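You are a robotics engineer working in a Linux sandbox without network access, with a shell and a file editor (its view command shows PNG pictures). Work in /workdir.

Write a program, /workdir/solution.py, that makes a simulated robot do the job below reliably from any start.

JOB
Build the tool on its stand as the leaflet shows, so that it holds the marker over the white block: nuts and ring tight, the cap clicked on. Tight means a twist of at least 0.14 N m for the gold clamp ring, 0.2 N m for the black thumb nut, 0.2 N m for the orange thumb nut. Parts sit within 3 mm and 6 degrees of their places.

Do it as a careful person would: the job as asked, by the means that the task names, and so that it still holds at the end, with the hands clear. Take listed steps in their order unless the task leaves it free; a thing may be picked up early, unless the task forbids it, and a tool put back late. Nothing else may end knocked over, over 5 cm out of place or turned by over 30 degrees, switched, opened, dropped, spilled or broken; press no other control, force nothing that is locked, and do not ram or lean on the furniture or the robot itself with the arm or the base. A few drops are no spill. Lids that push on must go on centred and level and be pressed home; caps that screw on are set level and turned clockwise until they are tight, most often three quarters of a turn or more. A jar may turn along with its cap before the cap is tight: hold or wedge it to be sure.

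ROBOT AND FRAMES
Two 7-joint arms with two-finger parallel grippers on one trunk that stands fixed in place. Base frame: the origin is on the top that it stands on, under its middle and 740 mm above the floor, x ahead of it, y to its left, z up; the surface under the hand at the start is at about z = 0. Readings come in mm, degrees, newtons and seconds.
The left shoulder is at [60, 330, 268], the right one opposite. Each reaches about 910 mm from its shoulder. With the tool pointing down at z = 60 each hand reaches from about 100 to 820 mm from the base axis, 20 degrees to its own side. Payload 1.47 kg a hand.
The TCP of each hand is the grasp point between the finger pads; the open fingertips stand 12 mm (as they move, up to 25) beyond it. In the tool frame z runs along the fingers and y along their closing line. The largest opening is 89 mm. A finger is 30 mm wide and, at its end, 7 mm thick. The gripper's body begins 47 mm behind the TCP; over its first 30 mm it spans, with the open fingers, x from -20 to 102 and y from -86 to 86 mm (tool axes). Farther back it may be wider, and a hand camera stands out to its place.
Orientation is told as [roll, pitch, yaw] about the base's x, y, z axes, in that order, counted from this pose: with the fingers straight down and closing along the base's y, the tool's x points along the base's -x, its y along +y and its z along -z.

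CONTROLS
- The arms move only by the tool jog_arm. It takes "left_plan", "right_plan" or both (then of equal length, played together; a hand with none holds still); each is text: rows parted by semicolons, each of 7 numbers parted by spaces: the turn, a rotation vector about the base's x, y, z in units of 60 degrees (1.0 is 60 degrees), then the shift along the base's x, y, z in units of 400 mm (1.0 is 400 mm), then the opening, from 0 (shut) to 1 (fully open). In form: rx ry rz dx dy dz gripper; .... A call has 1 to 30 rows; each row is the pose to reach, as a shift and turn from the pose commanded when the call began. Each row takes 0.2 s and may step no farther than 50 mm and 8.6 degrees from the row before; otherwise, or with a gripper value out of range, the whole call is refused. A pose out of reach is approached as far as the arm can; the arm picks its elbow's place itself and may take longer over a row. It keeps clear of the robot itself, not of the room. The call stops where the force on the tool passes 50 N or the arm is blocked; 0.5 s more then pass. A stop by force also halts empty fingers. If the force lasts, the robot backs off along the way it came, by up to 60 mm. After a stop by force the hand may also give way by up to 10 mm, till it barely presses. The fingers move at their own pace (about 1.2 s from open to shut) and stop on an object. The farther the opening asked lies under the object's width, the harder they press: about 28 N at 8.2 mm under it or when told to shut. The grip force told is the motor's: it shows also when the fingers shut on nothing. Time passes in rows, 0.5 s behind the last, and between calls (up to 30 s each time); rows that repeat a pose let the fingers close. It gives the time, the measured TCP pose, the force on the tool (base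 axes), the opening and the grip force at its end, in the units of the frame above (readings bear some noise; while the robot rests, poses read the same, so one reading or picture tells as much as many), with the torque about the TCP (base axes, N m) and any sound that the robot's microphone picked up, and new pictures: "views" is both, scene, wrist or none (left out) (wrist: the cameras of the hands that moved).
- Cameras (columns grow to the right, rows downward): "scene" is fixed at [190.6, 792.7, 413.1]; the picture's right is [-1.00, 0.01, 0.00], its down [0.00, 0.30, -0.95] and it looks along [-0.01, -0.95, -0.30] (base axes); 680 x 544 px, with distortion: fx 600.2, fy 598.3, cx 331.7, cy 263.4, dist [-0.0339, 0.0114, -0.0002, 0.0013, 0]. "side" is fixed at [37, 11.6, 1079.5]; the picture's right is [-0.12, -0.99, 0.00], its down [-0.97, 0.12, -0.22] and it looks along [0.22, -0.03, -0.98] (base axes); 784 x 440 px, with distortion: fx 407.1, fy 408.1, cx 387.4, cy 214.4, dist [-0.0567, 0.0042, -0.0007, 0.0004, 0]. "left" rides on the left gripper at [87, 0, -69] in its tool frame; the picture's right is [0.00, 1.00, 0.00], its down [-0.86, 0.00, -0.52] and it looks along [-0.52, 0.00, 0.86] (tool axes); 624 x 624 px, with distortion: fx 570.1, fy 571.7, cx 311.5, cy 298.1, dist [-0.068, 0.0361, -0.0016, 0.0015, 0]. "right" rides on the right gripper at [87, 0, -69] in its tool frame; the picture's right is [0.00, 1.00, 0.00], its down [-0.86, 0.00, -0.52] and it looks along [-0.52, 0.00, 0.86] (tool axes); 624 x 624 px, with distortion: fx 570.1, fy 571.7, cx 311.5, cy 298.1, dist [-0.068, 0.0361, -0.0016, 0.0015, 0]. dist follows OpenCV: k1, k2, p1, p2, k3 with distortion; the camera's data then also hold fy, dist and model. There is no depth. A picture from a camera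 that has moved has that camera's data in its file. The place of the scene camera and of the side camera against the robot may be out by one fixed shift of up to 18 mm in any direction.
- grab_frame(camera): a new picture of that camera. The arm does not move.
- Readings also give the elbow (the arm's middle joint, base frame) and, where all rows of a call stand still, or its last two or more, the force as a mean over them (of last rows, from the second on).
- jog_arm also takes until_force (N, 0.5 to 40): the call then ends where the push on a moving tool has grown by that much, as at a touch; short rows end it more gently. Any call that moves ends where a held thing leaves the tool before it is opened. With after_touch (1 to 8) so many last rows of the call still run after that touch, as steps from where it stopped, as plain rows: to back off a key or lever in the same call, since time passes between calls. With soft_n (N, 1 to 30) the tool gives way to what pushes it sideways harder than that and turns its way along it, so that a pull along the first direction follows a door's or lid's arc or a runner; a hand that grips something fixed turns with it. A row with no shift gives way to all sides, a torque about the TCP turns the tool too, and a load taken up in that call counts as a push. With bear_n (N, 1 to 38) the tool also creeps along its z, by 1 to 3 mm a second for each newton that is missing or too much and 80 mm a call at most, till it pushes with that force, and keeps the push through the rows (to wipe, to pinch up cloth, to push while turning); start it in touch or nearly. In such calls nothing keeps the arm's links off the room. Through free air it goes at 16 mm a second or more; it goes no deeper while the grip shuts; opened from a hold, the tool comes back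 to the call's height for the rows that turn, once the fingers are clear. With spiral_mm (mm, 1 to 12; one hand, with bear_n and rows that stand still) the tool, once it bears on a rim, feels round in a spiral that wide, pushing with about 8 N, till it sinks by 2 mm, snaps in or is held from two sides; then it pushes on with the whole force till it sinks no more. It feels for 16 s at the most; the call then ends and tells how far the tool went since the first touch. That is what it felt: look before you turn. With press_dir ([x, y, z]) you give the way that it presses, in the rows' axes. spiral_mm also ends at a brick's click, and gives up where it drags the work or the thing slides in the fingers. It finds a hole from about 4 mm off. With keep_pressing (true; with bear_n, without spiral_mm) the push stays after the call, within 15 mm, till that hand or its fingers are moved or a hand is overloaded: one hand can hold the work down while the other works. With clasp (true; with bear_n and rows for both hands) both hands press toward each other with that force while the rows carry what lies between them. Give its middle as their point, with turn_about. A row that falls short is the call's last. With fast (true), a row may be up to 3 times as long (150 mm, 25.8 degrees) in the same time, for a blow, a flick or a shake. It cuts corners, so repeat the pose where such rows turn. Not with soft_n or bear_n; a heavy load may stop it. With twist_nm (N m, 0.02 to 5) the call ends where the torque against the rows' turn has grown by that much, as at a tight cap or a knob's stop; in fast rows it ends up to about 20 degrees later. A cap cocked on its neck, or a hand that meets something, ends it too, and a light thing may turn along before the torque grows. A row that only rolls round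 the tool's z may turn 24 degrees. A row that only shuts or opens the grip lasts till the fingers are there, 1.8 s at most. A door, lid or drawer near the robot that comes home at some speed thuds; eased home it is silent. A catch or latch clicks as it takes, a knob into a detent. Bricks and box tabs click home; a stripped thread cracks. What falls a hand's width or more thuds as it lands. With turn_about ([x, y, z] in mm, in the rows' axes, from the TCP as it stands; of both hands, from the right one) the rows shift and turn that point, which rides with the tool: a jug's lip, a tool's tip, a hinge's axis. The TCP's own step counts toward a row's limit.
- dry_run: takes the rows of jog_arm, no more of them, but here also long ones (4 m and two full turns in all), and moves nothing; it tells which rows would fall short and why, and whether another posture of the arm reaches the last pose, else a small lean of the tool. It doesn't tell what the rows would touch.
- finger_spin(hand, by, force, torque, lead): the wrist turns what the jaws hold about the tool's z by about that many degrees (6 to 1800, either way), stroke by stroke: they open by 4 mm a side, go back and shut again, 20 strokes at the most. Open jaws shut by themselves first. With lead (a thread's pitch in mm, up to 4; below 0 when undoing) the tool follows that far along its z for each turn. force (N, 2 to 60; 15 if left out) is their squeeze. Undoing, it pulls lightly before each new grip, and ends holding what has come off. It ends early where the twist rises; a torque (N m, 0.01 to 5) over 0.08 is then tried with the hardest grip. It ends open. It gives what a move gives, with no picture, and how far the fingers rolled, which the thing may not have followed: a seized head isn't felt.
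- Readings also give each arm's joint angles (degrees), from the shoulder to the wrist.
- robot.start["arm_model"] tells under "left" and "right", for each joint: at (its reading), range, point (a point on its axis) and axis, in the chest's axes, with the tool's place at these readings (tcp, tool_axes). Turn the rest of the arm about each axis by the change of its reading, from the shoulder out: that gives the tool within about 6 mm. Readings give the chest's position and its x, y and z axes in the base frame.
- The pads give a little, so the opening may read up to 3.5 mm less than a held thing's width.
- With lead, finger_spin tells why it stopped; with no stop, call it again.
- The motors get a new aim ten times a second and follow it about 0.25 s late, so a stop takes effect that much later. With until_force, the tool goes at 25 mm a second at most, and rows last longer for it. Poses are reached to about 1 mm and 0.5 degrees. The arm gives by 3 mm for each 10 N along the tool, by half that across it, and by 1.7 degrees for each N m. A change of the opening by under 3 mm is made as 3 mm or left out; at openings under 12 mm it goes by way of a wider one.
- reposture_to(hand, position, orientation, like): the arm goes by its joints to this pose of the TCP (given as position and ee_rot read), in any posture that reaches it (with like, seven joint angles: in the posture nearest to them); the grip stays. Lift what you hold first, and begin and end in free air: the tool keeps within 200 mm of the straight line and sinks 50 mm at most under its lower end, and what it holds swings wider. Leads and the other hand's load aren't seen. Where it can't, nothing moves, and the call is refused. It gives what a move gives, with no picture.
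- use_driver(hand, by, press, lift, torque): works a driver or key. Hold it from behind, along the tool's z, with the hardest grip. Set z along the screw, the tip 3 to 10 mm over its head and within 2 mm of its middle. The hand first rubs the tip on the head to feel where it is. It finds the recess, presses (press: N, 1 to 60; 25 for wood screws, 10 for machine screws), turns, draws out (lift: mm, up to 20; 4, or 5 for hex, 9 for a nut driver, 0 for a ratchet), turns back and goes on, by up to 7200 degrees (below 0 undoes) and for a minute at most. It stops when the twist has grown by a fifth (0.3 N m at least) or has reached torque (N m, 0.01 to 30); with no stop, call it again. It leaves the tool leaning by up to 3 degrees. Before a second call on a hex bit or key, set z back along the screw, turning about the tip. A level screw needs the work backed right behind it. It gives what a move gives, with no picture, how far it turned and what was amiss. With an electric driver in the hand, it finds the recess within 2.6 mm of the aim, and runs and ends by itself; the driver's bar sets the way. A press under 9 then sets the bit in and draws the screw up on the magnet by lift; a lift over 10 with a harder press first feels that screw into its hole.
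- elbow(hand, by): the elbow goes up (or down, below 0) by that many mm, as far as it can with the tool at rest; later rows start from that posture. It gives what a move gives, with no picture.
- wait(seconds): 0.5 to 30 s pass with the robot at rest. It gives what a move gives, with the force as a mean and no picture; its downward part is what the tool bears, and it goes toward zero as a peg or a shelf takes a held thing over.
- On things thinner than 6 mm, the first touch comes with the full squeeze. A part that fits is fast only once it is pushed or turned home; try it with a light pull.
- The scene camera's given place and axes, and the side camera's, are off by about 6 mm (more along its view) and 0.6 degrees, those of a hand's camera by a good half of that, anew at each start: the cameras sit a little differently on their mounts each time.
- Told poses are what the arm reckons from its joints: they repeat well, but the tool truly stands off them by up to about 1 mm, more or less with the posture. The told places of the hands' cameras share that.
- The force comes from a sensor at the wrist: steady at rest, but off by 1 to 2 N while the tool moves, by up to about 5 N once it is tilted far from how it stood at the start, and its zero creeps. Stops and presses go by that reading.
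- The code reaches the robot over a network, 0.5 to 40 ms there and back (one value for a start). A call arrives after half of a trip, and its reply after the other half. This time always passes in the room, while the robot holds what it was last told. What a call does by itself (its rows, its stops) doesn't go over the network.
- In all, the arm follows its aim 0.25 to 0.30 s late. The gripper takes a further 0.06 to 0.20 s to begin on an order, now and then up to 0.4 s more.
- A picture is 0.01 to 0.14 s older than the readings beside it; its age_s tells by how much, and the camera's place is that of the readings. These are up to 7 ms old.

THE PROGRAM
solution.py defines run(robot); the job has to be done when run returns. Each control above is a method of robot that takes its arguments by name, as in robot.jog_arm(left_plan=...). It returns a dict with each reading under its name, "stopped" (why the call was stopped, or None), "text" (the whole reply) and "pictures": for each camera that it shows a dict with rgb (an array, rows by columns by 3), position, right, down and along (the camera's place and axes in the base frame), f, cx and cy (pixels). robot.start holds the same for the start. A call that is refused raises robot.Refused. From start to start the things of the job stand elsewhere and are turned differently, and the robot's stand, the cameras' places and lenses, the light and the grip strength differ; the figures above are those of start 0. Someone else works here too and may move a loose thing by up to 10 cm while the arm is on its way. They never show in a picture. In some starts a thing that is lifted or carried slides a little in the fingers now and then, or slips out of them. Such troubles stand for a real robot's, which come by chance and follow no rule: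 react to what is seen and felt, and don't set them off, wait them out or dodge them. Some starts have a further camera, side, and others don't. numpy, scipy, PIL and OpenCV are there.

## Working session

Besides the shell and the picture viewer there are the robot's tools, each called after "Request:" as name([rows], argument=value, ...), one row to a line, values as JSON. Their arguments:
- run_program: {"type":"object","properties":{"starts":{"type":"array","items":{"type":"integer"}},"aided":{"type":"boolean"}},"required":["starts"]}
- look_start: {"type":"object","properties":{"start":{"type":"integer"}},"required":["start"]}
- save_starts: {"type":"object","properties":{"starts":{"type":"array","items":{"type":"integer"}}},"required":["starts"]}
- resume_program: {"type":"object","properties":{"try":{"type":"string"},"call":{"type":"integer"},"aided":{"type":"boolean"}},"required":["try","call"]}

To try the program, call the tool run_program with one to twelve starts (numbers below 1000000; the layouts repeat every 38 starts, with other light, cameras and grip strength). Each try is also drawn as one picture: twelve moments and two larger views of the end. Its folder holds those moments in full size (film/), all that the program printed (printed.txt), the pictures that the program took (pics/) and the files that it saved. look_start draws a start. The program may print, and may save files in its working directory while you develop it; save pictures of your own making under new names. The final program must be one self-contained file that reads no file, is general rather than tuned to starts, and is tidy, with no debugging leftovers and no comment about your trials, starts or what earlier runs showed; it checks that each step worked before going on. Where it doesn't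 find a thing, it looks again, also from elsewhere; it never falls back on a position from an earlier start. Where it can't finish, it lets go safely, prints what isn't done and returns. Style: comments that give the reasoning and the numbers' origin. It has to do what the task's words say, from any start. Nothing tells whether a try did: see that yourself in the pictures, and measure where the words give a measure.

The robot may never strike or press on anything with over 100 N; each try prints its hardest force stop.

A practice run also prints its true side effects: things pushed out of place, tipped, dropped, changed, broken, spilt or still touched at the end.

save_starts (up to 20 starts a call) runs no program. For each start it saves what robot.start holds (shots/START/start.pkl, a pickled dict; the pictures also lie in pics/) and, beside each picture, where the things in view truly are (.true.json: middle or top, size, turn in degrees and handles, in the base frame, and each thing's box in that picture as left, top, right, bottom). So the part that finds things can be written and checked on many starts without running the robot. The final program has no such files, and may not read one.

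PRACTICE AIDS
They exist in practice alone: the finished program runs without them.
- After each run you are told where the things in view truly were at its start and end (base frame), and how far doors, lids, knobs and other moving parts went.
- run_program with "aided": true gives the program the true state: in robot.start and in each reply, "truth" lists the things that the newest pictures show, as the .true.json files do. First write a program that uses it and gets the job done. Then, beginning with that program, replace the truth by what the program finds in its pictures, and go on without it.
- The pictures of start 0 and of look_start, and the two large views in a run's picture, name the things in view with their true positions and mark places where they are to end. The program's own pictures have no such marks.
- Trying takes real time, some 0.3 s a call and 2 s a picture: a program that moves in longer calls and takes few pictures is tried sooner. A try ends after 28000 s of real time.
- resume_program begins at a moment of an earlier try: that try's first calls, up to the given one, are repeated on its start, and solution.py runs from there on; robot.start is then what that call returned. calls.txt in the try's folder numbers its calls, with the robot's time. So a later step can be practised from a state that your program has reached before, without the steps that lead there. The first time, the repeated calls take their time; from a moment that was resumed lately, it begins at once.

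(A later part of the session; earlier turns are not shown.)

```bash
cd /workdir; ls; wc -l src/* dev/*; cat src/a_head.py src/b_shapes.py
```

```text
dev
pics
runs
shots
solution.py
src
src_v1
start0
view
   131 src/a_head.py
   352 src/b_shapes.py
   354 src/c_vision.py
   168 src/c_wander.py
   106 src/d_arm.py
   374 src/e_hand.py
   221 src/f_survey.py
   124 src/f_tfind.py
   211 src/g_plan.py
   336 src/h_job.py
   125 src/i_run.py
    57 dev/ba.py
    37 dev/base.py
     2 dev/build.sh
    18 dev/dims.npy
   133 dev/dims.py
    16 dev/dims_v1.npy
    16 dev/drops.py
    10 dev/e1.py
    55 dev/e2.py
    22 dev/e3.py
    16 dev/e4.py
    15 dev/e5.py
    17 dev/e6.py
    20 dev/e7.py
    56 dev/e8.py
     7 dev/edit.py
    31 dev/fake.py
    46 dev/fing.py
    17 dev/grip.py
    65 dev/hooks.py
    21 dev/leaf.py
     3 dev/lg.sh
    33 dev/lib.py
     8 dev/mk.py
    13 dev/mont.py
    19 dev/r1.py
    20 dev/room.py
    28 dev/s1.py
    14 dev/sf.py
     8 dev/show.py
    21 dev/t1.py
     9 dev/t10.py
    12 dev/t11.py
     8 dev/t12.py
    25 dev/t13.py
    21 dev/t14.py
    21 dev/t2.py
    19 dev/t3.py
     4 dev/t4.py
    15 dev/t5.py
    24 dev/t6.py
     8 dev/t7.py
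    21 dev/t8.py
     7 dev/t9.py
    51 dev/tri.py
    67 dev/vis0.py
  3658 total
"""Build the marker tool on its test stand, in the leaflet's order.

The hand cameras find every part by fitting a wire model of it to the edges in
their pictures. Each part is picked from above, measured again in the fingers,
set on its place with a watch on the force, and then checked in a picture.

Units are mm, degrees and newtons. A pose is a 4 x 4 matrix. The sizes of the
parts, the gripper and the furniture were measured in close hand-camera
pictures taken from several sides.
"""
import collections
import functools
import itertools

import cv2
import numpy as np
from numpy.linalg import inv as inverse
from scipy import fft
from scipy.spatial import ConvexHull, cKDTree
from scipy.spatial.transform import Rotation


class Trouble(Exception):
    """A move or a check went wrong; the step may be tried again."""


class Blocked(Trouble):
    """The arm could not go the chosen way; another way may do."""


# ---------------------------------------------------------------- geometry

def pose(x=0.0, y=0.0, z=0.0, yaw=0.0, pitch=0.0, roll=0.0):
    T = np.eye(4)
    T[:3, :3] = Rotation.from_euler("xyz", [roll, pitch, yaw], degrees=True).as_matrix()
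    T[:3, 3] = x, y, z
    return T


def carry(T, points):
    return np.asarray(points, float) @ T[:3, :3].T + T[:3, 3]


def shifted(T, x=0.0, y=0.0, z=0.0):
    """T moved along the base's axes."""
    out = T.copy()
    out[:3, 3] += x, y, z
    return out


def twisted(T, twist, centre):
    """T turned about a point by twist[3:] (a rotation vector in radians) and moved by twist[:3]."""
    step = np.eye(4)
    step[:3, :3] = Rotation.from_rotvec(twist[3:]).as_matrix()
    step[:3, 3] = centre - step[:3, :3] @ centre + twist[:3]
    return step @ T


def turned(T, yaw, centre):
    """T turned about the upright through a point."""
    return twisted(T, np.array([0, 0, 0, 0, 0, np.radians(yaw)]), np.asarray(centre, float))


def turn_between(A, B):
    """The rotation vector (degrees, base axes) that takes A's axes to B's."""
    return Rotation.from_matrix(B[:3, :3] @ A[:3, :3].T).as_rotvec(degrees=True)


def yaw_of(T):
    return np.degrees(np.arctan2(T[1, 0], T[0, 0]))


def tilt_of(T):
    return np.degrees(np.arccos(np.clip(T[2, 2], -1, 1)))


def alike(A, B, distance, angle):
    return norm(A[:3, 3] - B[:3, 3]) < distance and norm(turn_between(A, B)) < angle


def wrap(angle, period=360.0):
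    return (angle + period / 2) % period - period / 2


def norm(v):
    return np.linalg.norm(v, axis=-1)


def rectangle(x0, x1, y0, y1, z):
    return np.array([(x0, y0, z), (x1, y0, z), (x1, y1, z), (x0, y1, z)], float)


def hoop(r, z, count=16):
    a = np.arange(count) * 2 * np.pi / count
    return np.c_[r * np.cos(a), r * np.sin(a), np.full(count, z)]


def skin_of(corners, gap):
    """Points all over the convex hull of some corners, about a gap apart."""
    points = []
    for triangle in corners[ConvexHull(corners).simplices]:
        count = int(norm(triangle - np.roll(triangle, 1, 0)).max() / gap) + 1
        i, j = np.triu_indices(count + 1)
        points.append(np.c_[i, j - i, count - j] / count @ triangle)
    points = np.concatenate(points)
    return np.r_[corners, points[np.unique((points / gap).round(), axis=0, return_index=True)[1]]]


def faces_of(corners):
    """The planes (outward normal, offset) of the convex hull of some points."""
    return np.unique(ConvexHull(corners).equations.round(4), axis=0)


def blocked(solids, points, eye, slack=0.3):
    """Which points are hidden from the eye by convex solids, each shrunk by the slack."""
    hidden = np.zeros(len(points), bool)
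    for faces in solids:
        height = points @ faces[:, :3].T + faces[:, 3] + slack
        rate = (eye - points) @ faces[:, :3].T
        at = -height / np.where(rate == 0, 1e-9, rate)
        hidden |= np.where(rate >= 0, at, 1).min(1) > np.where(rate < 0, at, 0).max(1).clip(0)
    return hidden


DOWN = pose(pitch=180)      # the tool's axes with the fingers straight down


def tool_pose(point, yaw, pitch=0.0):
    """Fingers down at a point; yaw is the way the hand's camera faces."""
    return pose(*point, yaw=yaw, pitch=pitch) @ DOWN


# ---------------------------------------------------------------- wire models

class Shape:
    """A rigid thing in its own frame: points along its edges, and convex solids that hide them.

    Every point has a tangent and a weight. A point with a radius lies on a
    cylinder's axis and stands for the cylinder's outline, wherever the eye is.
    """

    def __init__(self, gap=1.5):
        self.gap = gap
        self.rows = np.zeros((0, 8))
        self.corners = []

    def line(self, a, b, weight=1.0, radius=0.0):
        a, b = np.array(a, float), np.array(b, float)
        count = max(2, round(norm(b - a) / self.gap))
        rows = np.tile(np.r_[a, (b - a) / norm(b - a), radius, weight], (count, 1))
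        rows[:, :3] += np.outer(np.arange(1, count + 1) / (count + 1), b - a)
        self.rows = np.r_[self.rows, rows]

    def loop(self, points, weight=1.0):
        for a, b in zip(points, np.roll(points, -1, 0)):
            self.line(a, b, weight)

    def circle(self, x, y, z, r, weight=1.0):
        a = np.linspace(0, 2 * np.pi, max(24, round(2 * np.pi * r / self.gap)), endpoint=False)
        zero = 0 * a
        self.rows = np.r_[self.rows, np.c_[x + r * np.cos(a), y + r * np.sin(a), z + zero,
                                           -np.sin(a), np.cos(a), zero, zero, weight + zero]]

    def box(self, x0, x1, y0, y1, z0, z1, foot=0.3):
        """The foot counts less, as the shadow on the table blurs it."""
        low, high = rectangle(x0, x1, y0, y1, z0), rectangle(x0, x1, y0, y1, z1)
        self.loop(low, foot)
        self.loop(high)
        for a, b in zip(low, high):
            self.line(a, b)
        self.corners.append(np.r_[low, high])

    def cylinder(self, x, y, r, z0, z1, top=1.0, foot=0.3, side=1.0):
        for sign in (-1, 1):
            self.line((x, y, z0), (x, y, z1), side, sign * r)
        self.circle(x, y, z0, r, foot)
        self.circle(x, y, z1, r, top)
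        self.corners.append(np.r_[hoop(r, z0), hoop(r, z1)] + (x, y, 0))

    def pin(self, x, y, r, z0, z1):
        """A stud or rod: its end tapers over 2.5 mm to half its width."""
        self.cylinder(x, y, r, z0, z1 - 2.5, top=0, foot=0)
        self.circle(x, y, z1, r / 2, 0.3)

    def edges(self):
        return self.rows[self.rows[:, 7] > 0]

    def solids(self):
        return [faces_of(c) for c in self.corners]

    def skins(self):
        return [skin_of(c, 2.5 * self.gap) for c in self.corners]

    def skin(self):
        return np.concatenate(self.skins)

    def bounds(self):
        """The box round each solid, as its lowest and highest corner."""
        return np.array([(c.min(0), c.max(0)) for c in self.corners])

    def middle(self):
        return (self.bounds.min((0, 1)) + self.bounds.max((0, 1))) / 2

    def radius(self):
        return norm(self.skin - self.middle).max()

    def outline(self, eye):
        """The edge points as they appear from an eye given in the shape's frame."""
        point, tangent, radius = self.edges[:, :3], self.edges[:, 3:6], self.edges[:, 6]
        across = eye - point
        across -= tangent * (across * tangent).sum(1)[:, None]
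        distance = np.maximum(norm(across), np.abs(radius) + 1)
        across /= distance[:, None]
        sine = np.abs(radius) / distance
        return (point + (radius * np.sqrt(1 - sine ** 2))[:, None] * np.cross(tangent, across)
                + (np.abs(radius) * sine)[:, None] * across)


STUDS = (-115.0, -60.0)     # along the stand, whose x runs from the studs to the peg
STUD_TOP = 107.0
PEG = 85.0
PLATE_TOP = 12.0


def stand_shape():
    s = Shape(2.5)
    s.box(-154.3, 154.3, -59.2, 59.2, 0, PLATE_TOP, foot=0)
    s.loop(rectangle(-45, 45, -53, -37, PLATE_TOP + 0.2), 1.5)       # the label
    s.loop(rectangle(-42, 42, -47, -43, PLATE_TOP + 0.2), 0)         # its print
    for x, y in itertools.product((-144, 144), (-49, 49)):
        s.circle(x, y, PLATE_TOP + 0.5, 4.5, 0.3)                   # the screws
    for x in STUDS:
        s.cylinder(x, 0, 2.7, PLATE_TOP, 92, top=0, foot=0, side=0.5)
        s.pin(x, 0, 2.9, 92, STUD_TOP)
    s.box(PEG - 8, PEG + 8, -6, 6, PLATE_TOP, 18)
    return s


def rack_shape():
    s = Shape(2.5)
    s.box(-115, 115, -29.9, 29.9, 0, 20, foot=0)
    s.cylinder(90, 0, 13.9, 20, 60)                                  # the marker's cup
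    for x in (-95, -55):
        s.circle(x, 0, 20, 3.3, 0)                                   # the rods' holes
    for x in (-20, 15, 50):
        s.cylinder(x, 0, 2.5, 20, 28, top=0, foot=0, side=0)         # the pegs
    return s


def easel_shape():
    """The leaflet, 428 mm wide, leans back at 60 degrees on a foot 190 mm deep."""
    s = Shape(4)
    sheet = np.array([(0, -214, 3), (0, 214, 3), (150, 214, 265), (150, -214, 265)], float)
    s.loop(sheet)
    s.corners.append(np.r_[sheet, sheet + (0, 0, 5), rectangle(0, 190, -214, 214, 0)])
    return s


def trunk_shape():
    """The robot's fixed parts: the camera mast, which leans back, and a column under each shoulder."""
    s = Shape(3)
    s.cylinder(0, 0, 48, 0, 100)
    s.box(-118, 76, -27, 27, 100, 124)
    s.corners.append(np.r_[hoop(20, 124), hoop(20, 900) - (215, 0, 0)])
    for y in (-330, 330):
        s.cylinder(60, y, 64, 0, 14)
        s.cylinder(60, y, 49, 14, 315)
    return s


def corners_shape():
    """The bench's back corners, where spools are kept; from the stand's middle, in the base's axes."""
    s = Shape(4)
    for y in (-470, 467):
        s.cylinder(313, y, 106, 0, 72)
    return s


def walls_shape():
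    """From the stand's middle, in the base's axes: the back wall is 460 mm on, the side wall 915 mm right."""
    s = Shape(12)
    s.box(445, 446, -900, 900, 0, 800)
    s.box(-700, 445, -901, -900, 0, 800)
    return s


def mount_shape():
    s = Shape()
    s.cylinder(0, 0, 27.8, 0, 9.9, top=0.5, foot=0.5)
    s.cylinder(0, 0, 24.5, 20, 24.3, foot=0)
    s.box(-11.05, 11.05, -8.05, 8.05, 24.3, 33.2, foot=0.5)          # the key for the block
    return s


def block_shape():
    """Its ends slope, and its top is a wave across the width; two stripes lie near the +x end."""
    s = Shape(2)
    profile = [(-27, 30.2), (-20, 32.2), (-13.5, 35.2), (-7, 38.2), (0, 40.2), (7, 40.2),
               (13.5, 38.9), (20, 37.5), (27, 37)]
    ends = [np.array([(sign * (45 - 0.255 * z), y, z) for y, z in [(-27, 0)] + profile + [(27, 0)]])
            for sign in (-1, 1)]
    for end in ends:
        for k in range(len(end) - 1):
            s.line(end[k], end[k + 1], 1.0 if k in (0, len(end) - 2) else 0.3)
        s.line(end[0], end[-1], 0.6)
    for k in (0, 1, -2, -1):
        s.line(ends[0][k], ends[1][k], 0.6 if k in (0, -1) else 1.0)
    s.corners.append(np.concatenate([end[[0, 1, 6, -2, -1]] for end in ends]))
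    return s


def post_shape():
    """A 25 mm profile with a slot in each face and a bore."""
    s = Shape(1.2)
    for quarter, y in itertools.product(range(4), (-1, 1)):
        T = pose(yaw=90 * quarter)
        for a, b, weight in (((12.45, 3 * y, 75), (12.45, 11.4 * y, 75), 1),
                             ((12.45, 3 * y, 0), (12.45, 11.4 * y, 0), 0.3),
                             ((7.15, 0, 75), (7.15, 2.6 * y, 75), 1),
                             ((7.15, 2.9 * y, 75), (10.2, 5.6 * y, 75), 1),
                             ((12.45, 3 * y, 0), (12.45, 3 * y, 75), 0.25),
                             ((12.45, 11.4 * y, 0), (12.45, 11.4 * y, 75), 0.25)):
            s.line(*carry(T, [a, b]), weight)
    s.circle(0, 0, 75, 3.15)
    s.corners.append(np.r_[rectangle(-12.45, 12.45, -11.4, 11.4, 0), rectangle(-11.4, 11.4, -12.45, 12.45, 0),
                           rectangle(-12.45, 12.45, -11.4, 11.4, 75), rectangle(-11.4, 11.4, -12.45, 12.45, 75)])
    return s


BAR_HOLES = (-84.6, -29.6)  # along the body, whose x runs from the bar to the foot
ROD_HOLE = (78.4, 14.0)
COLUMN_STUD = 57.4


def body_shape():
    s = Shape(2)
    s.box(-101.4, -10.9, -16.85, 16.85, 0, 13.8)                     # bar
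    s.box(64.3, 101.3, -23.9, 23.9, 0, 23.8)                         # foot
    s.box(50.6, 64.3, -11.4, 11.4, 0, 88.8)                          # column
    s.pin(COLUMN_STUD, 0, 2.95, 88.8, 108)
    for x in BAR_HOLES:
        s.circle(x, 0, 13.8, 3.3)
    for y in (-1, 1):
        s.circle(ROD_HOLE[0], y * ROD_HOLE[1], 23.8, 3.1)
        s.line((-10.9, 8.85 * y, 14.9), (50.6, 8.85 * y, 69.4))      # strut
        s.line((0, 8.85 * y, 1.9), (50.6, 8.85 * y, 46.7))
    s.corners.append(np.array([(x, y, z) for y in (-8.85, 8.85)
                               for x, z in ((-10.9, 0), (-10.9, 14.9), (50.6, 69.4), (50.6, 46.7), (-2, 0))]))
    return s


def nut_shape():
    s = Shape(1.2)
    s.cylinder(0, 0, 12.9, 5, 14.3, foot=0.15)
    s.circle(0, 0, 15, 3.2, 1.5)
    s.cylinder(0, 0, 7, 0, 5, top=0, foot=1, side=0.5)               # the steel hub
    s.circle(0, 0, 0, 3.2, 1.5)
    return s


def ring_shape():
    s = Shape(1.2)
    s.cylinder(0, 0, 13.4, 0.5, 14, top=0, foot=0.15, side=0.5)
    s.circle(0, 0, 15.2, 13.0)
    s.circle(0, 0, 15.2, 6.2, 1.5)
    s.circle(0, 0, 0, 9.7, 1.5)                                      # the thread's mouth
    return s


CARRIAGE_HOLES = -25.7
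HOLDER = 23.3


def carriage_shape():
    s = Shape()
    s.box(-36.5, -13.9, -23.85, 23.85, 0, 29.7)                      # sliding block
    s.box(-13.9, 14, -8.8, 8.8, 0, 25.5)                             # arm
    s.cylinder(HOLDER, 0, 13, 0, 29.9)
    s.cylinder(HOLDER, 0, 9.45, 29.9, 36)                            # the thread for the ring
    s.circle(HOLDER, 0, 36, 7.05)
    for y in (-1, 1):
        s.circle(CARRIAGE_HOLES, y * ROD_HOLE[1], 29.7, 3.3)
    return s


def plate_shape():
    s = Shape()
    s.box(-22, 22, -24, 24, 0, 11.9)
    for x, y in ((-11, 0), (10, -14), (10, 14)):
        s.circle(x, y, 11.9, 3.35)
    return s


def rod_shape():
    s = Shape()
    s.cylinder(0, 0, 3, 2, 93, top=0, foot=0)
    for z in (0.5, 94.5):
        s.circle(0, 0, z, 2, 0.3)
    return s


def spring_shape():
    s = Shape()
    s.cylinder(0, 0, 5.2, 0, 34, top=0.5, foot=0.5)
    return s


def marker_shape():
    """From the tip up: nib, cone, barrel with its collar, and the red end that takes the cap."""
    s = Shape()
    s.cylinder(0, 0, 2.3, 0, 7, top=0.3, foot=0.3)
    s.cylinder(0, 0, 3.3, 7, 15, top=0, foot=0)
    s.cylinder(0, 0, 5.2, 15, 37, top=0, foot=0.5)
    for z, r in ((26, 5.2), (30, 5.2), (63, 6.1), (65, 6.1)):        # red bands
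        s.circle(0, 0, z, r)
    s.cylinder(0, 0, 6.85, 37, 40, top=0.5, foot=0.5)
    s.cylinder(0, 0, 6.1, 40, 97, foot=0)
    s.cylinder(0, 0, 5.1, 97, 121, top=0, foot=0)
    s.circle(0, 0, 122, 4.8)
    return s


def cap_shape():
    s = Shape()
    s.cylinder(0, 0, 7.3, 0, 47.5, top=0, foot=1)
    s.circle(0, 0, 0, 5.4, 1.5)                                      # its mouth
    s.circle(0, 0, 49, 6.4)
    return s


SHAPES = {"stand": stand_shape(), "rack": rack_shape(), "easel": easel_shape(), "corners": corners_shape(),
          "trunk": trunk_shape(), "walls": walls_shape(), "mount": mount_shape(),
          "block": block_shape(), "post": post_shape(), "body": body_shape(), "black nut": nut_shape(),
          "orange nut": nut_shape(), "ring": ring_shape(), "carriage": carriage_shape(),
          "plate": plate_shape(), "rod": rod_shape(), "spring": spring_shape(), "marker": marker_shape(),
          "cap": cap_shape()}

FULL_OPENING = 88.8


def fingertip(opening):
    """How far the tips stand beyond the TCP: each finger swings on a 55 mm link."""
    return np.sqrt(55 ** 2 - (opening / 2 - 9) ** 2) - 30


def open_fingers_shape():
    """The outline of the fully open fingers against the table, in the tool frame."""
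    s = Shape(0.6)
    for y in (-1, 1):
        s.line((-15.55, 44.9 * y, -12), (-15.55, 44.9 * y, 9))       # the pad's far edge
        s.line((-12, 44.9 * y, 11.95), (12, 44.9 * y, 11.95))        # the pad's end
        s.line((15, 46.4 * y, 11.03), (15, 50.4 * y, 11.03), 3)      # the finger's end
        s.line((15, 52.06 * y, 6), (15, 52.06 * y, 11))              # its outer edge
    s.middle = np.zeros(3)
    return s


OPEN_FINGERS = open_fingers_shape()


def hand_boxes(opening):
    """Boxes (lowest and highest corner, tool frame) round the gripper; the first two are the pads."""
    half, tip = opening / 2, fingertip(opening)
    finger = [((-15.5, half, tip - 41), (15.5, half + 6.5, tip)),
              ((-10, half + 6.5, tip - 41), (10, half + 14, tip - 7)),
              ((-15, min(half + 2, 30), -47), (15, half + 22, tip - 39)),
              ((-9, half + 10, -75), (9, 54 + 0.39 * opening, tip - 56))]
    boxes = []
    for low, high in finger:
        boxes += [(low, high), ((low[0], -high[1], low[2]), (high[0], -low[1], high[2]))]
    return np.array(boxes + [((-22, -53, -80), (31, 53, -47)),       # palm
                             ((-38, -53, -230), (38, 53, -80)),      # housing and flange
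                             ((-57, -18, -121), (-30, 18, -81)),     # box on the far side
                             ((38, -8, -128), (80, 8, -85)),         # stalk
                             ((73, -16, -101), (112, 16, -64))], float)      # camera
```

```bash
cd /workdir; cat src/c_vision.py src/c_wander.py
```

```text
# ---------------------------------------------------------------- pictures

# The hand camera's told place in the tool frame; its columns are right, down and along.
CAMERA = np.array([[0, -0.85514, -0.5184, 87], [1, 0, 0, 0], [0, -0.5184, 0.85514, -69], [0, 0, 0, 1.0]])


class View:
    """A hand camera's picture. hand.mount corrects the camera's told place."""

    def __init__(self, picture, hand, opening):
        self.hand, self.opening = hand, opening
        self.rgb = np.asarray(picture["rgb"])
        self.told = np.eye(4)
        self.told[:3, :3] = Rotation.from_matrix(
            np.c_[picture["right"], picture["down"], picture["along"]]).as_matrix()
        self.told[:3, 3] = picture["position"]
        self.tool = self.told @ inverse(CAMERA)
        self.focal = np.array([picture["f"], picture.get("fy", picture["f"])])
        self.centre = np.array([picture["cx"], picture["cy"]])
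        self.dist = np.array(picture.get("dist", np.zeros(5)))
        self.size = np.array(self.rgb.shape[1::-1])

    @property
    def camera(self):
        return self.told @ self.hand.mount

    @property
    def eye(self):
        return self.camera[:3, 3]

    def project(self, points):
        """Pixels and depths of base-frame points; what is behind or far aside lands off the picture."""
        local = carry(inverse(self.camera), points)
        depth = local[..., 2]
        x, y = (np.clip(local[..., k] / np.maximum(depth, 1), -0.9, 0.9) for k in (0, 1))
        k1, k2, p1, p2 = self.dist[:4]
        r2 = x * x + y * y
        radial = 1 + k1 * r2 + k2 * r2 * r2
        bent = np.stack([x * radial + 2 * p1 * x * y + p2 * (r2 + 2 * x * x),
                         y * radial + p1 * (r2 + 2 * y * y) + 2 * p2 * x * y], -1)
        return np.where(depth[..., None] > 10, bent * self.focal + self.centre, -500), depth

    def inside(self, pixels, border=6):
        return ((pixels > border) & (pixels < self.size - 1 - border)).all(-1)

    def fingers(self):
        """The fingers as solids in the tool frame, a little oversize."""
        grow = np.array([[-1.0, -0.7, -1.0], [1.0, 0.7, 1.0]])
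        return [faces_of(list(itertools.product(*(box + grow).T))) for box in hand_boxes(self.opening)[:6]]

    def behind_fingers(self, points):
        to_tool = inverse(self.tool)
        return blocked(self.fingers, carry(to_tool, points), carry(to_tool, self.eye), 0)

    def open_mask(self):
        """1 where the picture shows the room, 0 on the fingers and just beside them."""
        mask = np.ones(self.rgb.shape[:2], np.uint8)
        for box in hand_boxes(self.opening)[:6]:
            corners = carry(self.tool, list(itertools.product(*box.T)))
            cv2.fillConvexPoly(mask, cv2.convexHull(self.project(corners)[0].astype(np.int32)), 0)
        return cv2.erode(mask, np.ones((25, 25), np.uint8))

    def smooth(self):
        return cv2.GaussianBlur(self.rgb.astype(np.float32), (0, 0), 0.8)

    def slopes(self):
        """Colour steps per pixel across and down, in units of the picture's own grain."""
        slopes = [cv2.Sobel(self.smooth, cv2.CV_32F, dx, 1 - dx) / 8 for dx in (1, 0)]
        grain = max(float(np.median(norm(slopes[0][::3, ::3]))), 0.7)
        return [s / grain for s in slopes]

    def field(self):
        """The sharp edges; dividing by a blurred copy takes the soft shadows out."""
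        return edge_field(100 * (self.smooth + 20) / (cv2.GaussianBlur(self.smooth, (0, 0), 3) + 20), 0.3)

    def gold_field(self, gap):
        """The outline of yellow things, with gaps of so many pixels filled: a spring is ragged and full of glints."""
        red, green, blue = (self.smooth + 8).transpose(2, 0, 1)
        disc = cv2.getStructuringElement(cv2.MORPH_ELLIPSE, (int(gap) | 1,) * 2)
        gold = cv2.morphologyEx(np.minimum(red, 1.2 * green) / blue, cv2.MORPH_CLOSE, disc)
        return edge_field(np.dstack([100 * gold] * 2), 0.3)

    def table_colour(self):
        """The table is the large bluish area."""
        pixels = self.smooth[::6, ::6].reshape(-1, 3)
        blueness = (pixels[:, 2] - pixels[:, 0]) / (pixels.sum(1) + 60)
        return np.median(pixels[blueness >= np.percentile(blueness, 70)], 0)

    def colours(self, points):
        """The colours at those of the points that are in the picture."""
        pixels = self.project(points)[0]
        column, row = pixels[self.inside(pixels, 1)].round().astype(int).T
        return self.smooth[row, column]

    def edge_offsets(self, pixels, normals, reach):
        """For each pixel, how far along its normal the likeliest edge lies, and how clear it is (0 to 1)."""
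        steps = np.arange(-reach - 0.5, reach + 0.75, 0.5)
        along = np.c_[-normals[:, 1], normals[:, 0]]
        rise = sideways = 0
        for aside in (-1.5, 0, 1.5):
            grid = (pixels[:, None] + steps[:, None] * normals[:, None] + aside * along[:, None]).astype(np.float32)
            dx, dy = (cv2.remap(s, grid, None, cv2.INTER_CUBIC) / 3 for s in self.slopes)
            rise = rise + dx * normals[:, None, :1] + dy * normals[:, None, 1:]
            sideways = sideways + dx * along[:, None, :1] + dy * along[:, None, 1:]
        rise, sideways = norm(rise), norm(sideways)
        inner = rise[:, 1:-1]
        peaks = (inner >= rise[:, :-2]) & (inner > rise[:, 2:]) & (sideways[:, 1:-1] < 0.5 * inner + 0.7)
        merit = peaks * np.sqrt(inner) * np.exp(-0.75 * (steps[1:-1] / reach) ** 2)
        row, best = np.arange(len(pixels)), merit.argmax(1)
        before, peak, after = (rise[row, best + k] for k in range(3))
        found = merit[row, best] > 0
        offset = steps[best + 1] + 0.25 * (before - after) / np.minimum(before - 2 * peak + after, -1e-6)
        return np.where(found, offset, 0), found * np.clip((peak - 1.3) / 3, 0, 1)


class Sight:
    """The edges of a shape that a view can show, when the shape stands about at the pose T.

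    others are (shape, pose) pairs that may stand in the way.
    """

    def __init__(self, view, shape, T, others=()):
        self.view = view
        points = shape.outline(carry(inverse(T), view.eye))
        world = carry(T, points)
        pixels, depth = view.project(world)
        free = ~blocked(shape.solids, points, carry(inverse(T), view.eye))
        keep = free & view.inside(pixels)
        if shape is not OPEN_FINGERS:
            keep[keep] = ~view.behind_fingers(world[keep])
        for other, there in others:
            back = inverse(there)
            keep[keep] = ~blocked(other.solids, carry(back, world[keep]), carry(back, view.eye), -0.7)
        # An edge counts by its length in the picture, up to 2.5 pixels for each point.
        step = norm(view.project(world + 0.1 * shape.edges[:, 3:6] @ T[:3, :3].T)[0] - pixels) * 10
        keep &= step > 0.25 * view.focal[0] / np.maximum(depth, 1)
        self.points, self.tangents = points[keep], shape.edges[keep, 3:6]
        self.weight = (shape.edges[:, 7] * np.minimum(step * shape.gap / 2.5, 1))[keep]
        self.share = shape.edges[keep, 7].sum() / max(shape.edges[free, 7].sum(), 1e-9)

    def measure(self, T, reach):
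        world = carry(T, self.points)
        pixels, depth = self.view.project(world)
        tangent = self.view.project(world + 0.1 * self.tangents @ T[:3, :3].T)[0] - pixels
        normals = np.c_[-tangent[:, 1], tangent[:, 0]] / np.maximum(norm(tangent), 1e-9)[:, None]
        return (world, pixels, depth, normals) + self.view.edge_offsets(pixels, normals, reach)

    def equations(self, T, centre, reach):
        """Normal equations for the twist about the centre that lays the edges on the picture's."""
        if len(self.points) < 6:
            return np.zeros((6, 6)), np.zeros(6)
        world, pixels, depth, normals, offset, clear = self.measure(T, reach)
        view = self.view
        scaled = normals * view.focal
        push = np.c_[scaled, -(normals * (pixels - view.centre)).sum(1)] / depth[:, None] @ view.camera[:3, :3].T
        jacobian = np.c_[push, np.cross(world - centre, push)]
        weight = self.weight * clear / (1 + (offset / (0.4 * reach)) ** 2) ** 2
        return jacobian.T @ (jacobian * weight[:, None]), jacobian.T @ (weight * offset)

    def backing(self, T, reach=2):
        """The weight of those edges that the picture bears out."""
        if len(self.points) < 6:
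            return 0.0
        offset, clear = self.measure(T, reach)[4:]
        return float(self.weight @ (np.minimum(2 * clear, 1) * (np.abs(offset) < 0.6 * reach)))

    def support(self, T):
        return self.backing(T) / (self.weight.sum() + 1e-9)


ON_TABLE = (20, 20, 0.01, 0.005, 0.005, 20)      # how far a standing thing's pose is free: mm, then degrees


def fit(view, shape, T, free=ON_TABLE, reaches=(6, 4, 3, 2, 2), others=(), axes=None, riders=()):
    """Lay the shape on the edges in the view. Returns its pose and the edges' support (0 to 1).

    free is the spread expected about T, in the base's axes or in the given ones. The search
    along each edge's normal narrows by the reaches (pixels). riders are (shape, pose) pairs
    that move with the shape.
    """
    centre = carry(T, shape.middle)
    frame = np.kron(np.eye(2), np.eye(3) if axes is None else axes[:3, :3])
    prior = frame @ np.diag(np.r_[free[:3], np.radians(free[3:])] ** -2.0) @ frame.T
    group, moved, sights = [(shape, T), *riders], np.zeros(6), []
    for turn, reach in enumerate(reaches):
        if turn % 2 == 0:
            sights = [Sight(view, *member, [*others, *group[:k], *group[k + 1:]]) for k, member in enumerate(group)]
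        for _ in range(2):
            A, b = prior.copy(), -prior @ moved
            for sight, (_, at) in zip(sights, group):
                more_A, more_b = sight.equations(at, centre + moved[:3], reach)
                A, b = A + more_A, b + more_b
            step = np.linalg.solve(A, b)
            group = [(member, twisted(at, step, centre + moved[:3])) for member, at in group]
            moved += step
    supports = [sight.support(at) for sight, (_, at) in zip(sights, group)]
    return group[0][1], float(np.average(supports, weights=[sight.weight.sum() + 1e-9 for sight in sights]))


def edge_field(image, blur):
    """Edge directions as complex numbers of twice their angle: length 1 on a clear edge, 0 on none."""
    image = cv2.GaussianBlur(np.sqrt(image + 8), (0, 0), 0.7)
    dx, dy = cv2.Sobel(image, cv2.CV_32F, 1, 0), cv2.Sobel(image, cv2.CV_32F, 0, 1)
    real, imaginary = (dx * dx - dy * dy).sum(2), 2 * (dx * dy).sum(2)
    power = np.hypot(real, imaginary)
    # Only the crest of an edge counts, so that a strong edge is no wider than a faint one.
    scale = 1 / (cv2.dilate(power, np.ones((3, 3), np.uint8)) + max(12 * np.median(power[power > 0]), 1.5))
    return cv2.GaussianBlur(real * scale, (0, 0), blur) + 1j * cv2.GaussianBlur(imaginary * scale, (0, 0), blur)


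# For the search, each kind's top face: its height, the grid's pitch, and the turns to try.
TOP_FACES = {"stand": (12, 3.0, np.arange(-111, -68, 1.5)), "rack": (20, 2.5, np.arange(-150, -29, 2.5)),
             "easel": (3, 3.0, np.arange(-12, 13, 1.5)),
             "mount": (24.3, 1.5, [0]), "block": (35, 2.0, np.arange(0, 180, 6)),
             "post": (75, 1.0, np.arange(0, 90, 9)), "body": (13.8, 2.0, np.arange(0, 180, 4)),
             "black nut": (14.5, 1.0, [0]), "orange nut": (14.5, 1.0, [0]), "ring": (15, 1.0, [0]),
             "carriage": (29.7, 1.5, np.arange(0, 360, 7.5)), "plate": (11.9, 1.5, np.arange(0, 90, 6))}
# The turns that look alike to that search; the whole model then tells them apart.
LOOK_ALIKE = {"mount": range(0, 180, 20), "block": (0, 180), "body": (0, 180), "plate": (0, 90, 180, 270)}


def top_face(kind):
    """The level edges of the top face, about their own middle; and that middle."""
    edges = SHAPES[kind].edges
    slack = 6 if kind == "block" else 1
    edges = edges[(np.abs(edges[:, 2] - TOP_FACES[kind][0]) < slack) & (np.abs(edges[:, 5]) < 0.5)]
    if kind == "mount":
        edges = edges[norm(edges[:, :2]) > 20]
    middle = (edges[:, :2].min(0) + edges[:, :2].max(0)) / 2
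    return edges[:, :2] - middle, np.arctan2(edges[:, 4], edges[:, 3]), middle


def candidates(view, kind, around, radius, count):
    """The likeliest poses of a standing thing: its top face is slid over a plan of the picture."""
    height, pitch, yaws = TOP_FACES[kind]
    points, angles, middle = top_face(kind)
    size = fft.next_fast_len(int(2 * (radius + norm(points).max() + norm(middle)) / pitch))
    axis = (np.arange(size) - size // 2) * pitch
    x, y = np.meshgrid(around[0] + axis, around[1] + axis)
    pixels, depth = view.project(np.stack([x, y, np.full_like(x, height)], -1))
    pixels = pixels.astype(np.float32)
    valid = cv2.remap(view.open_mask, pixels, None, cv2.INTER_NEAREST) * (depth < 750)
    if valid.sum() < 50:
        return []
    coarse = pitch * view.focal[0] / np.median(depth[valid > 0])
    source = cv2.GaussianBlur(view.smooth, (0, 0), 0.35 * coarse) if coarse > 1.3 else view.smooth
    plan = cv2.remap(source, pixels, None, cv2.INTER_LINEAR, borderMode=cv2.BORDER_REPLICATE)
    field = edge_field(plan * valid[..., None].astype(np.float32), 0.9)
    spectrum = fft.fft2((field * cv2.erode(valid, np.ones((9, 9), np.uint8))).astype(np.complex64))
    best, best_yaw = np.full((size, size), -1, np.float32), np.zeros((size, size))
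    for yaw in yaws:
        column, row = (points @ pose(yaw=yaw)[:2, :2].T / pitch).round().astype(int).T
        stamp = np.zeros((size, size), np.complex64)
        np.add.at(stamp, (row, column), -np.exp(2j * (angles + np.radians(yaw))) / len(points))
        score = fft.ifft2(spectrum * fft.fft2(stamp).conj()).real
        best_yaw[score > best] = yaw
        best = np.maximum(best, score)
    apart = 2 * int(9 / pitch) + 1
    peak = (best == cv2.dilate(best, np.ones((apart, apart), np.uint8))) & (best > 0.13)
    rows, columns = np.nonzero(peak & (np.hypot(x - around[0], y - around[1]) < radius + norm(middle)))
    order = np.argsort(-best[rows, columns])[:count]
    return [[pose(x[r, c], y[r, c], 0, best_yaw[r, c] + turn) @ pose(*-middle) for turn in LOOK_ALIKE.get(kind, (0,))]
            for r, c in zip(rows[order], columns[order])]


def patch(x0, x1, y0, y1, z):
    return np.array([(x, y, z) for x in np.linspace(x0, x1, 5) for y in np.linspace(y0, y1, 5)])


# Spots on each kind that show its own colour from above.
SWATCHES = {"stand": patch(-30, 60, -25, 45, 12), "rack": patch(-105, 60, 15, 25, 20), "mount": hoop(19, 24.3),
            "easel": patch(3, 5, -200, 200, 10),
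            "block": patch(-25, 10, -15, 15, 38), "post": hoop(5.3, 75), "body": patch(-75, -40, -12, 12, 13.8),
            "black nut": hoop(8, 15), "orange nut": hoop(8, 15), "ring": hoop(9.6, 15),
            "carriage": patch(-33, -18, -7, 7, 29.7), "plate": patch(-3, 18, -8, 8, 11.9),
            "rod": hoop(1, 60), "spring": hoop(3, 17), "marker": hoop(2, 110), "cap": hoop(3, 30)}


def coloured_like(view, kind, colours):
    """Which of the colours fit a kind of thing. Shares of red, green and blue bear any light."""
    red, green, blue = colours = np.moveaxis(colours + 3, -1, 0)
    light = colours.sum(0) / view.table_colour.sum()
    warm = np.log(red / blue) - np.log(view.table_colour[0] / view.table_colour[2])
    if kind in ("orange nut", "marker", "cap"):
        return (red > 1.55 * green) & (red > (2 if kind == "orange nut" else 1.5) * blue)
    if kind == "ring":
        return (green > 1.5 * blue) & (0.95 * green < red) & (red < 1.55 * green)
    if kind == "spring":
        return (warm > 0.25) & (red < 1.55 * green)
    if kind == "plate":
        return (green > 1.35 * red) & (green > blue)
    if kind == "rack":
        return (red > 1.1 * green) & (1.1 * green > 1.2 * blue)
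    if kind == "rod":       # a mirror
        return warm < 0.6
    grey = (colours.max(0) < 1.45 * colours.min(0)) & (warm > 0.08)
    return grey & (light < 0.75 if kind in ("black nut", "mount") else light > 0.45)


def right_colour(view, kind, T):
    colours = view.colours(carry(T, SWATCHES[kind]))
    return len(colours) > 4 and coloured_like(view, kind, np.median(colours, 0))


def striped_end(view, T):
    """How much redder the block is near its +x end than near the other."""
    def redness(sign):
        colours = view.colours(carry(T, [(sign * x, y, 39) for x in np.arange(16, 29) for y in (-8, 0, 8)]))
        return np.mean(colours[:, 0] / (colours[:, 1] + 5)) if len(colours) else 1.0
    return redness(1) - redness(-1)


def ends_on_table(view, T):
    """Whether paper gives way to table at each lower corner of the easel that is in view, and one is."""
    def blueness(x, y, z):
        points = carry(T, [(x, y, z)])
        colours = view.colours(points[~view.behind_fingers(points)]) + 3
        return np.log(colours[0, 2] / colours[0, 0] * view.table_colour[0] / view.table_colour[2]) if len(colours) else None
    corners = [(blueness(5, 200 * side, 12), blueness(12, 232 * side, 0)) for side in (-1, 1)]
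    return (any(None not in corner for corner in corners)
            and all((paper is None or paper < -0.1) and (table is None or table > -0.12) for paper, table in corners))


def search(view, kind, around, radius, count=4, others=()):
    """The standing things of one kind in a view, best first, as (support, pose)."""
    shape, found = SHAPES[kind], []
    for turns in candidates(view, kind, around, radius, count):
        if not any(right_colour(view, kind, T) for T in turns):
            continue
        if kind == "block":
            turns = [max(turns, key=lambda T: striped_end(view, T))]
        if kind == "easel":     # only its lower edge was matched, and that slides along itself
            slides = [turns[0] @ pose(y=y) for y in range(-240, 241, 8)]
            turns = sorted((T for T in slides if ends_on_table(view, T)),
                           key=lambda T: -Sight(view, shape, T).backing(T, 5))[:2]
            if not turns:
                continue
        # The search is good to about 3 mm, which is more pixels in a near picture.
        reach = int(np.clip(3 * view.focal[0] / norm(turns[0][:3, 3] - view.eye), 4, 10))
        tries = [fit(view, shape, T, reaches=(reach, 3), others=others) for T in turns]
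        T, support = fit(view, shape, max(tries, key=lambda t: t[1])[0], reaches=(3, 2, 2), others=others)
        if kind == "block" and striped_end(view, T) < 0.08:
            continue
        if right_colour(view, kind, T):
            found.append((support * min(1.0, 0.4 + Sight(view, shape, T).share), T))
    return sorted(found, key=lambda f: -f[0])



# ---------------------------------------------------------------- things in any pose

class Clues:
    """The edges in a view that the known things don't account for, when a kind of thing is sought near a point."""

    def __init__(self, view, known, kind, near):
        self.view, self.kind, self.blurs = view, kind, {}
        self.mask = view.open_mask.copy()
        for thing in known:
            # A part may lie on the stand or the rack, so their tops are left open.
            flat = thing.kind in ("stand", "rack")
            for skin in thing.shape.skins[flat:]:
                self.cover(carry(thing.pose, skin))
            if flat:
                pixels, depth = view.project(carry(thing.pose, thing.shape.rows[:, :3]))
                for pixel, far in zip(pixels[depth > 40], depth[depth > 40]):
                    cv2.circle(self.mask, pixel.astype(int), int(2.8 * view.focal[0] / far) + 1, 0, -1)
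        self.field = (view.gold_field(4.5 * self.scale(near)) if kind == "spring" else view.field) * self.mask

    def cover(self, points):
        pixels, depth = self.view.project(points)
        if (depth > 40).sum() > 2:
            outline = cv2.convexHull(pixels[depth > 40].astype(np.int32))
            cv2.fillConvexPoly(self.mask, outline, 0)
            cv2.polylines(self.mask, [outline], True, 0, 9)

    def scale(self, point):
        """Pixels to the millimetre at a point."""
        return self.view.focal[0] / max(self.view.project(point)[1], 40)

    def at(self, image, points):
        """An image's values at the points; 0 outside the picture."""
        pixels = self.view.project(points)[0]
        column, row = pixels.clip(0, self.view.size - 1).astype(int).T
        return image[row, column] * self.view.inside(pixels)

    def blurred(self, pixels):
        """The field spread by so many pixels, as two channels; a clear edge keeps the length 1."""
        key = round(max(pixels, 1) * 2) / 2
        if key not in self.blurs:
            field = cv2.GaussianBlur(np.dstack([self.field.real, self.field.imag]), (0, 0), key) * (0.5 + key)
            self.blurs[key] = (field / np.maximum(norm(field), 1)[..., None]).astype(np.float32)
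        return self.blurs[key]

    def strangeness(self, points):
        """How much unexplained edge lies within 5 mm or so of each point, at half its worth where
        the colour is wrong; and whether the view shows the point."""
        spread = 5 * self.view.focal[0] / self.view.eye[2]
        tint = coloured_like(self.view, self.kind, self.view.smooth) * self.mask
        edges, tint, free = (self.at(cv2.GaussianBlur(image.astype(np.float32), (0, 0), spread), points)
                             for image in (np.abs(self.field), tint, self.mask))
        return edges / (free + 0.1) * np.minimum(0.5 + 3 * tint, 1) * (free > 0.3), free > 0.3

    def drawing(self, shape, T):
        """The shape's edges that face this view at the pose T: points (own frame), and strokes that add up to 1."""
        eye = carry(inverse(T), self.view.eye)
        points = shape.outline(eye)
        keep = ~blocked(shape.solids, points, eye)
        world = carry(T, points[keep])
        step = self.view.project(world + shape.edges[keep, 3:6] @ T[:3, :3].T)[0] - self.view.project(world)[0]
        weight = shape.edges[keep, 7] * norm(step) + 1e-9
        return points[keep], -np.exp(2j * np.arctan2(step[:, 1], step[:, 0])) * weight / weight.sum()

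    def agreement(self, drawing, poses, blur):
        """How well the picture bears a drawing out (0 to 1) at each of some nearly equal poses."""
        points, strokes = drawing
        world = points @ poses[:, :3, :3].swapaxes(1, 2) + poses[:, None, :3, 3]
        field = cv2.remap(self.blurred(blur * self.scale(world[0, 0])), self.view.project(world)[0].astype(np.float32),
                          None, cv2.INTER_LINEAR)
        return field[..., 0] @ strokes.real + field[..., 1] @ strokes.imag


LONG = ("post", "rod", "spring", "marker", "cap")
DISCS = ("black nut", "orange nut", "ring")
EITHER_END = ("post", "rod", "spring")


def attitudes(kind, step):
    """The ways in which a fallen thing may be turned, about a step (degrees) apart.

    Long and round things may point anywhere; the broad ones land on their base, or lean on an edge.
    """
    if kind not in LONG + DISCS:
        leans = [pose()] + [pose(yaw=way, pitch=12) @ pose(yaw=-way) for way in range(0, 360, 90)]
        return [lean @ pose(yaw=yaw) for lean in leans for yaw in np.arange(0, 360, step)]
    found = [pose(yaw=yaw) for yaw in range(15, 90, 15) if kind == "post"]
    for tilt in np.linspace(0, 180, 2 * round(90 / step) + 1):
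        if tilt < 90.1 or kind not in EITHER_END:
            count = max(round(360 * np.sin(np.radians(tilt)) / step), 1)
            found += [pose(yaw=360 * k / count, pitch=tilt) for k in range(count)]
    return found


def centred(shape, T, point):
    """T moved so that the shape's middle is at the point."""
    return shifted(T, *(point - carry(T, shape.middle)))


def rough_poses(clues, kind, centre, count):
    """The likeliest poses near a point. For each attitude the drawing is slid over each view, and
    the scores are added up over a grid in space."""
    shape = SHAPES[kind]
    cell = max(1.0, shape.radius / 25)
    reach = int(min(shape.radius + 15, 55) / cell)
    size = fft.next_fast_len(2 * (reach + int(shape.radius / cell) + 2))
    across, up = np.arange(-reach, reach + 1) * cell, np.arange(max(centre[2] - 35, 2), centre[2] + 45, cell)
    grid = np.stack(np.meshgrid(centre[0] + across, centre[1] + across, up), -1).reshape(-1, 3)
    plans = []
    for clue in clues:
        middle, pitch = clue.view.project(centre)[0], cell * clue.scale(centre)
        axis = (np.arange(size) - size // 2) * pitch
        pixels = (np.dstack(np.meshgrid(axis, axis)) + middle).astype(np.float32)
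        field = cv2.remap(clue.blurred(0.9 * pitch), pixels, None, cv2.INTER_LINEAR)
        column, row = ((clue.view.project(grid)[0] - middle) / pitch + size // 2).round().clip(0, size - 1).astype(int).T
        plans.append((clue, middle, pitch, fft.fft2(field[..., 0] + 1j * field[..., 1]), row * size + column))
    found = []
    for attitude in attitudes(kind, np.degrees(3.2 * cell / shape.radius)):
        T, total = centred(shape, attitude, centre), 0
        for clue, middle, pitch, spectrum, index in plans:
            points, strokes = clue.drawing(shape, T)
            column, row = ((clue.view.project(carry(T, points))[0] - middle) / pitch).round().astype(int).T
            stamp = np.zeros((size, size), np.complex64)
            np.add.at(stamp, (row % size, column % size), strokes)
            total = total + fft.ifft2(spectrum * fft.fft2(stamp).conj()).real.ravel()[index]
        total[grid[:, 2] < centre[2] - carry(T, shape.skin)[:, 2].min() - 2 * cell] = -1     # sunk into the table
        found.append((total.max(), centred(shape, T, grid[total.argmax()])))
    kept = []
    for _, T in sorted(found, key=lambda f: -f[0]):
        if len(kept) < count and not any(alike(T, other, 8 + shape.radius / 3, 20) for other in kept):
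            kept.append(T)
    return kept


def likeness(clues, shape, T):
    """How well all the views bear a pose out (0 to 1). What is hidden in a view doesn't count against it;
    the square roots make a match in one view alone count for little."""
    roots = shown = 0
    for clue in clues:
        points, strokes = drawing = clue.drawing(shape, T)
        share = np.abs(strokes) @ clue.at(clue.mask, carry(T, points))
        roots += np.sqrt(share * max(clue.agreement(drawing, T[None], 0.7)[0], 0))
        shown += share
    return float(roots / max(shown, 0.7 * len(clues))) ** 2


def polish(clues, shape, T, free=(1, 1, 1, 1, 1, 1), blurs=(2, 1.4, 1, 0.7, 0.7)):
    """Climb to the pose that the views bear out best, by trials of shrinking size along and about
    the free ones of the base's axes. Returns its likeness and the pose."""
    trials = np.random.default_rng(0)
    for blur in blurs:
        drawings = [clue.drawing(shape, T) for clue in clues]
        for size in (1.0, 0.5, 0.25):
            twists = trials.normal(size=(120, 6)) * (trials.random((120, 6)) < 0.6) * size * blur * free
            twists[0] = 0
            poses = np.tile(T, (120, 1, 1))
            poses[:, :3, :3] = Rotation.from_rotvec(twists[:, 3:] / shape.radius).as_matrix() @ T[:3, :3]
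            poses[:, :3, 3] = carry(T, shape.middle) + twists[:, :3] - poses[:, :3, :3] @ shape.middle
            T = poses[sum(clue.agreement(drawing, poses, blur) for clue, drawing in zip(clues, drawings)).argmax()]
    return likeness(clues, shape, T), T


def best_pose(clues, kind, centre):
    """The pose near a point that fits a thing of this kind best, with its likeness."""
    found = [polish(clues, SHAPES[kind], T) for T in rough_poses(clues, kind, centre, 8)]
    return max((f for f in found if any(right_colour(clue.view, kind, f[1]) for clue in clues)),
               key=lambda f: f[0], default=(0.0, None))
```

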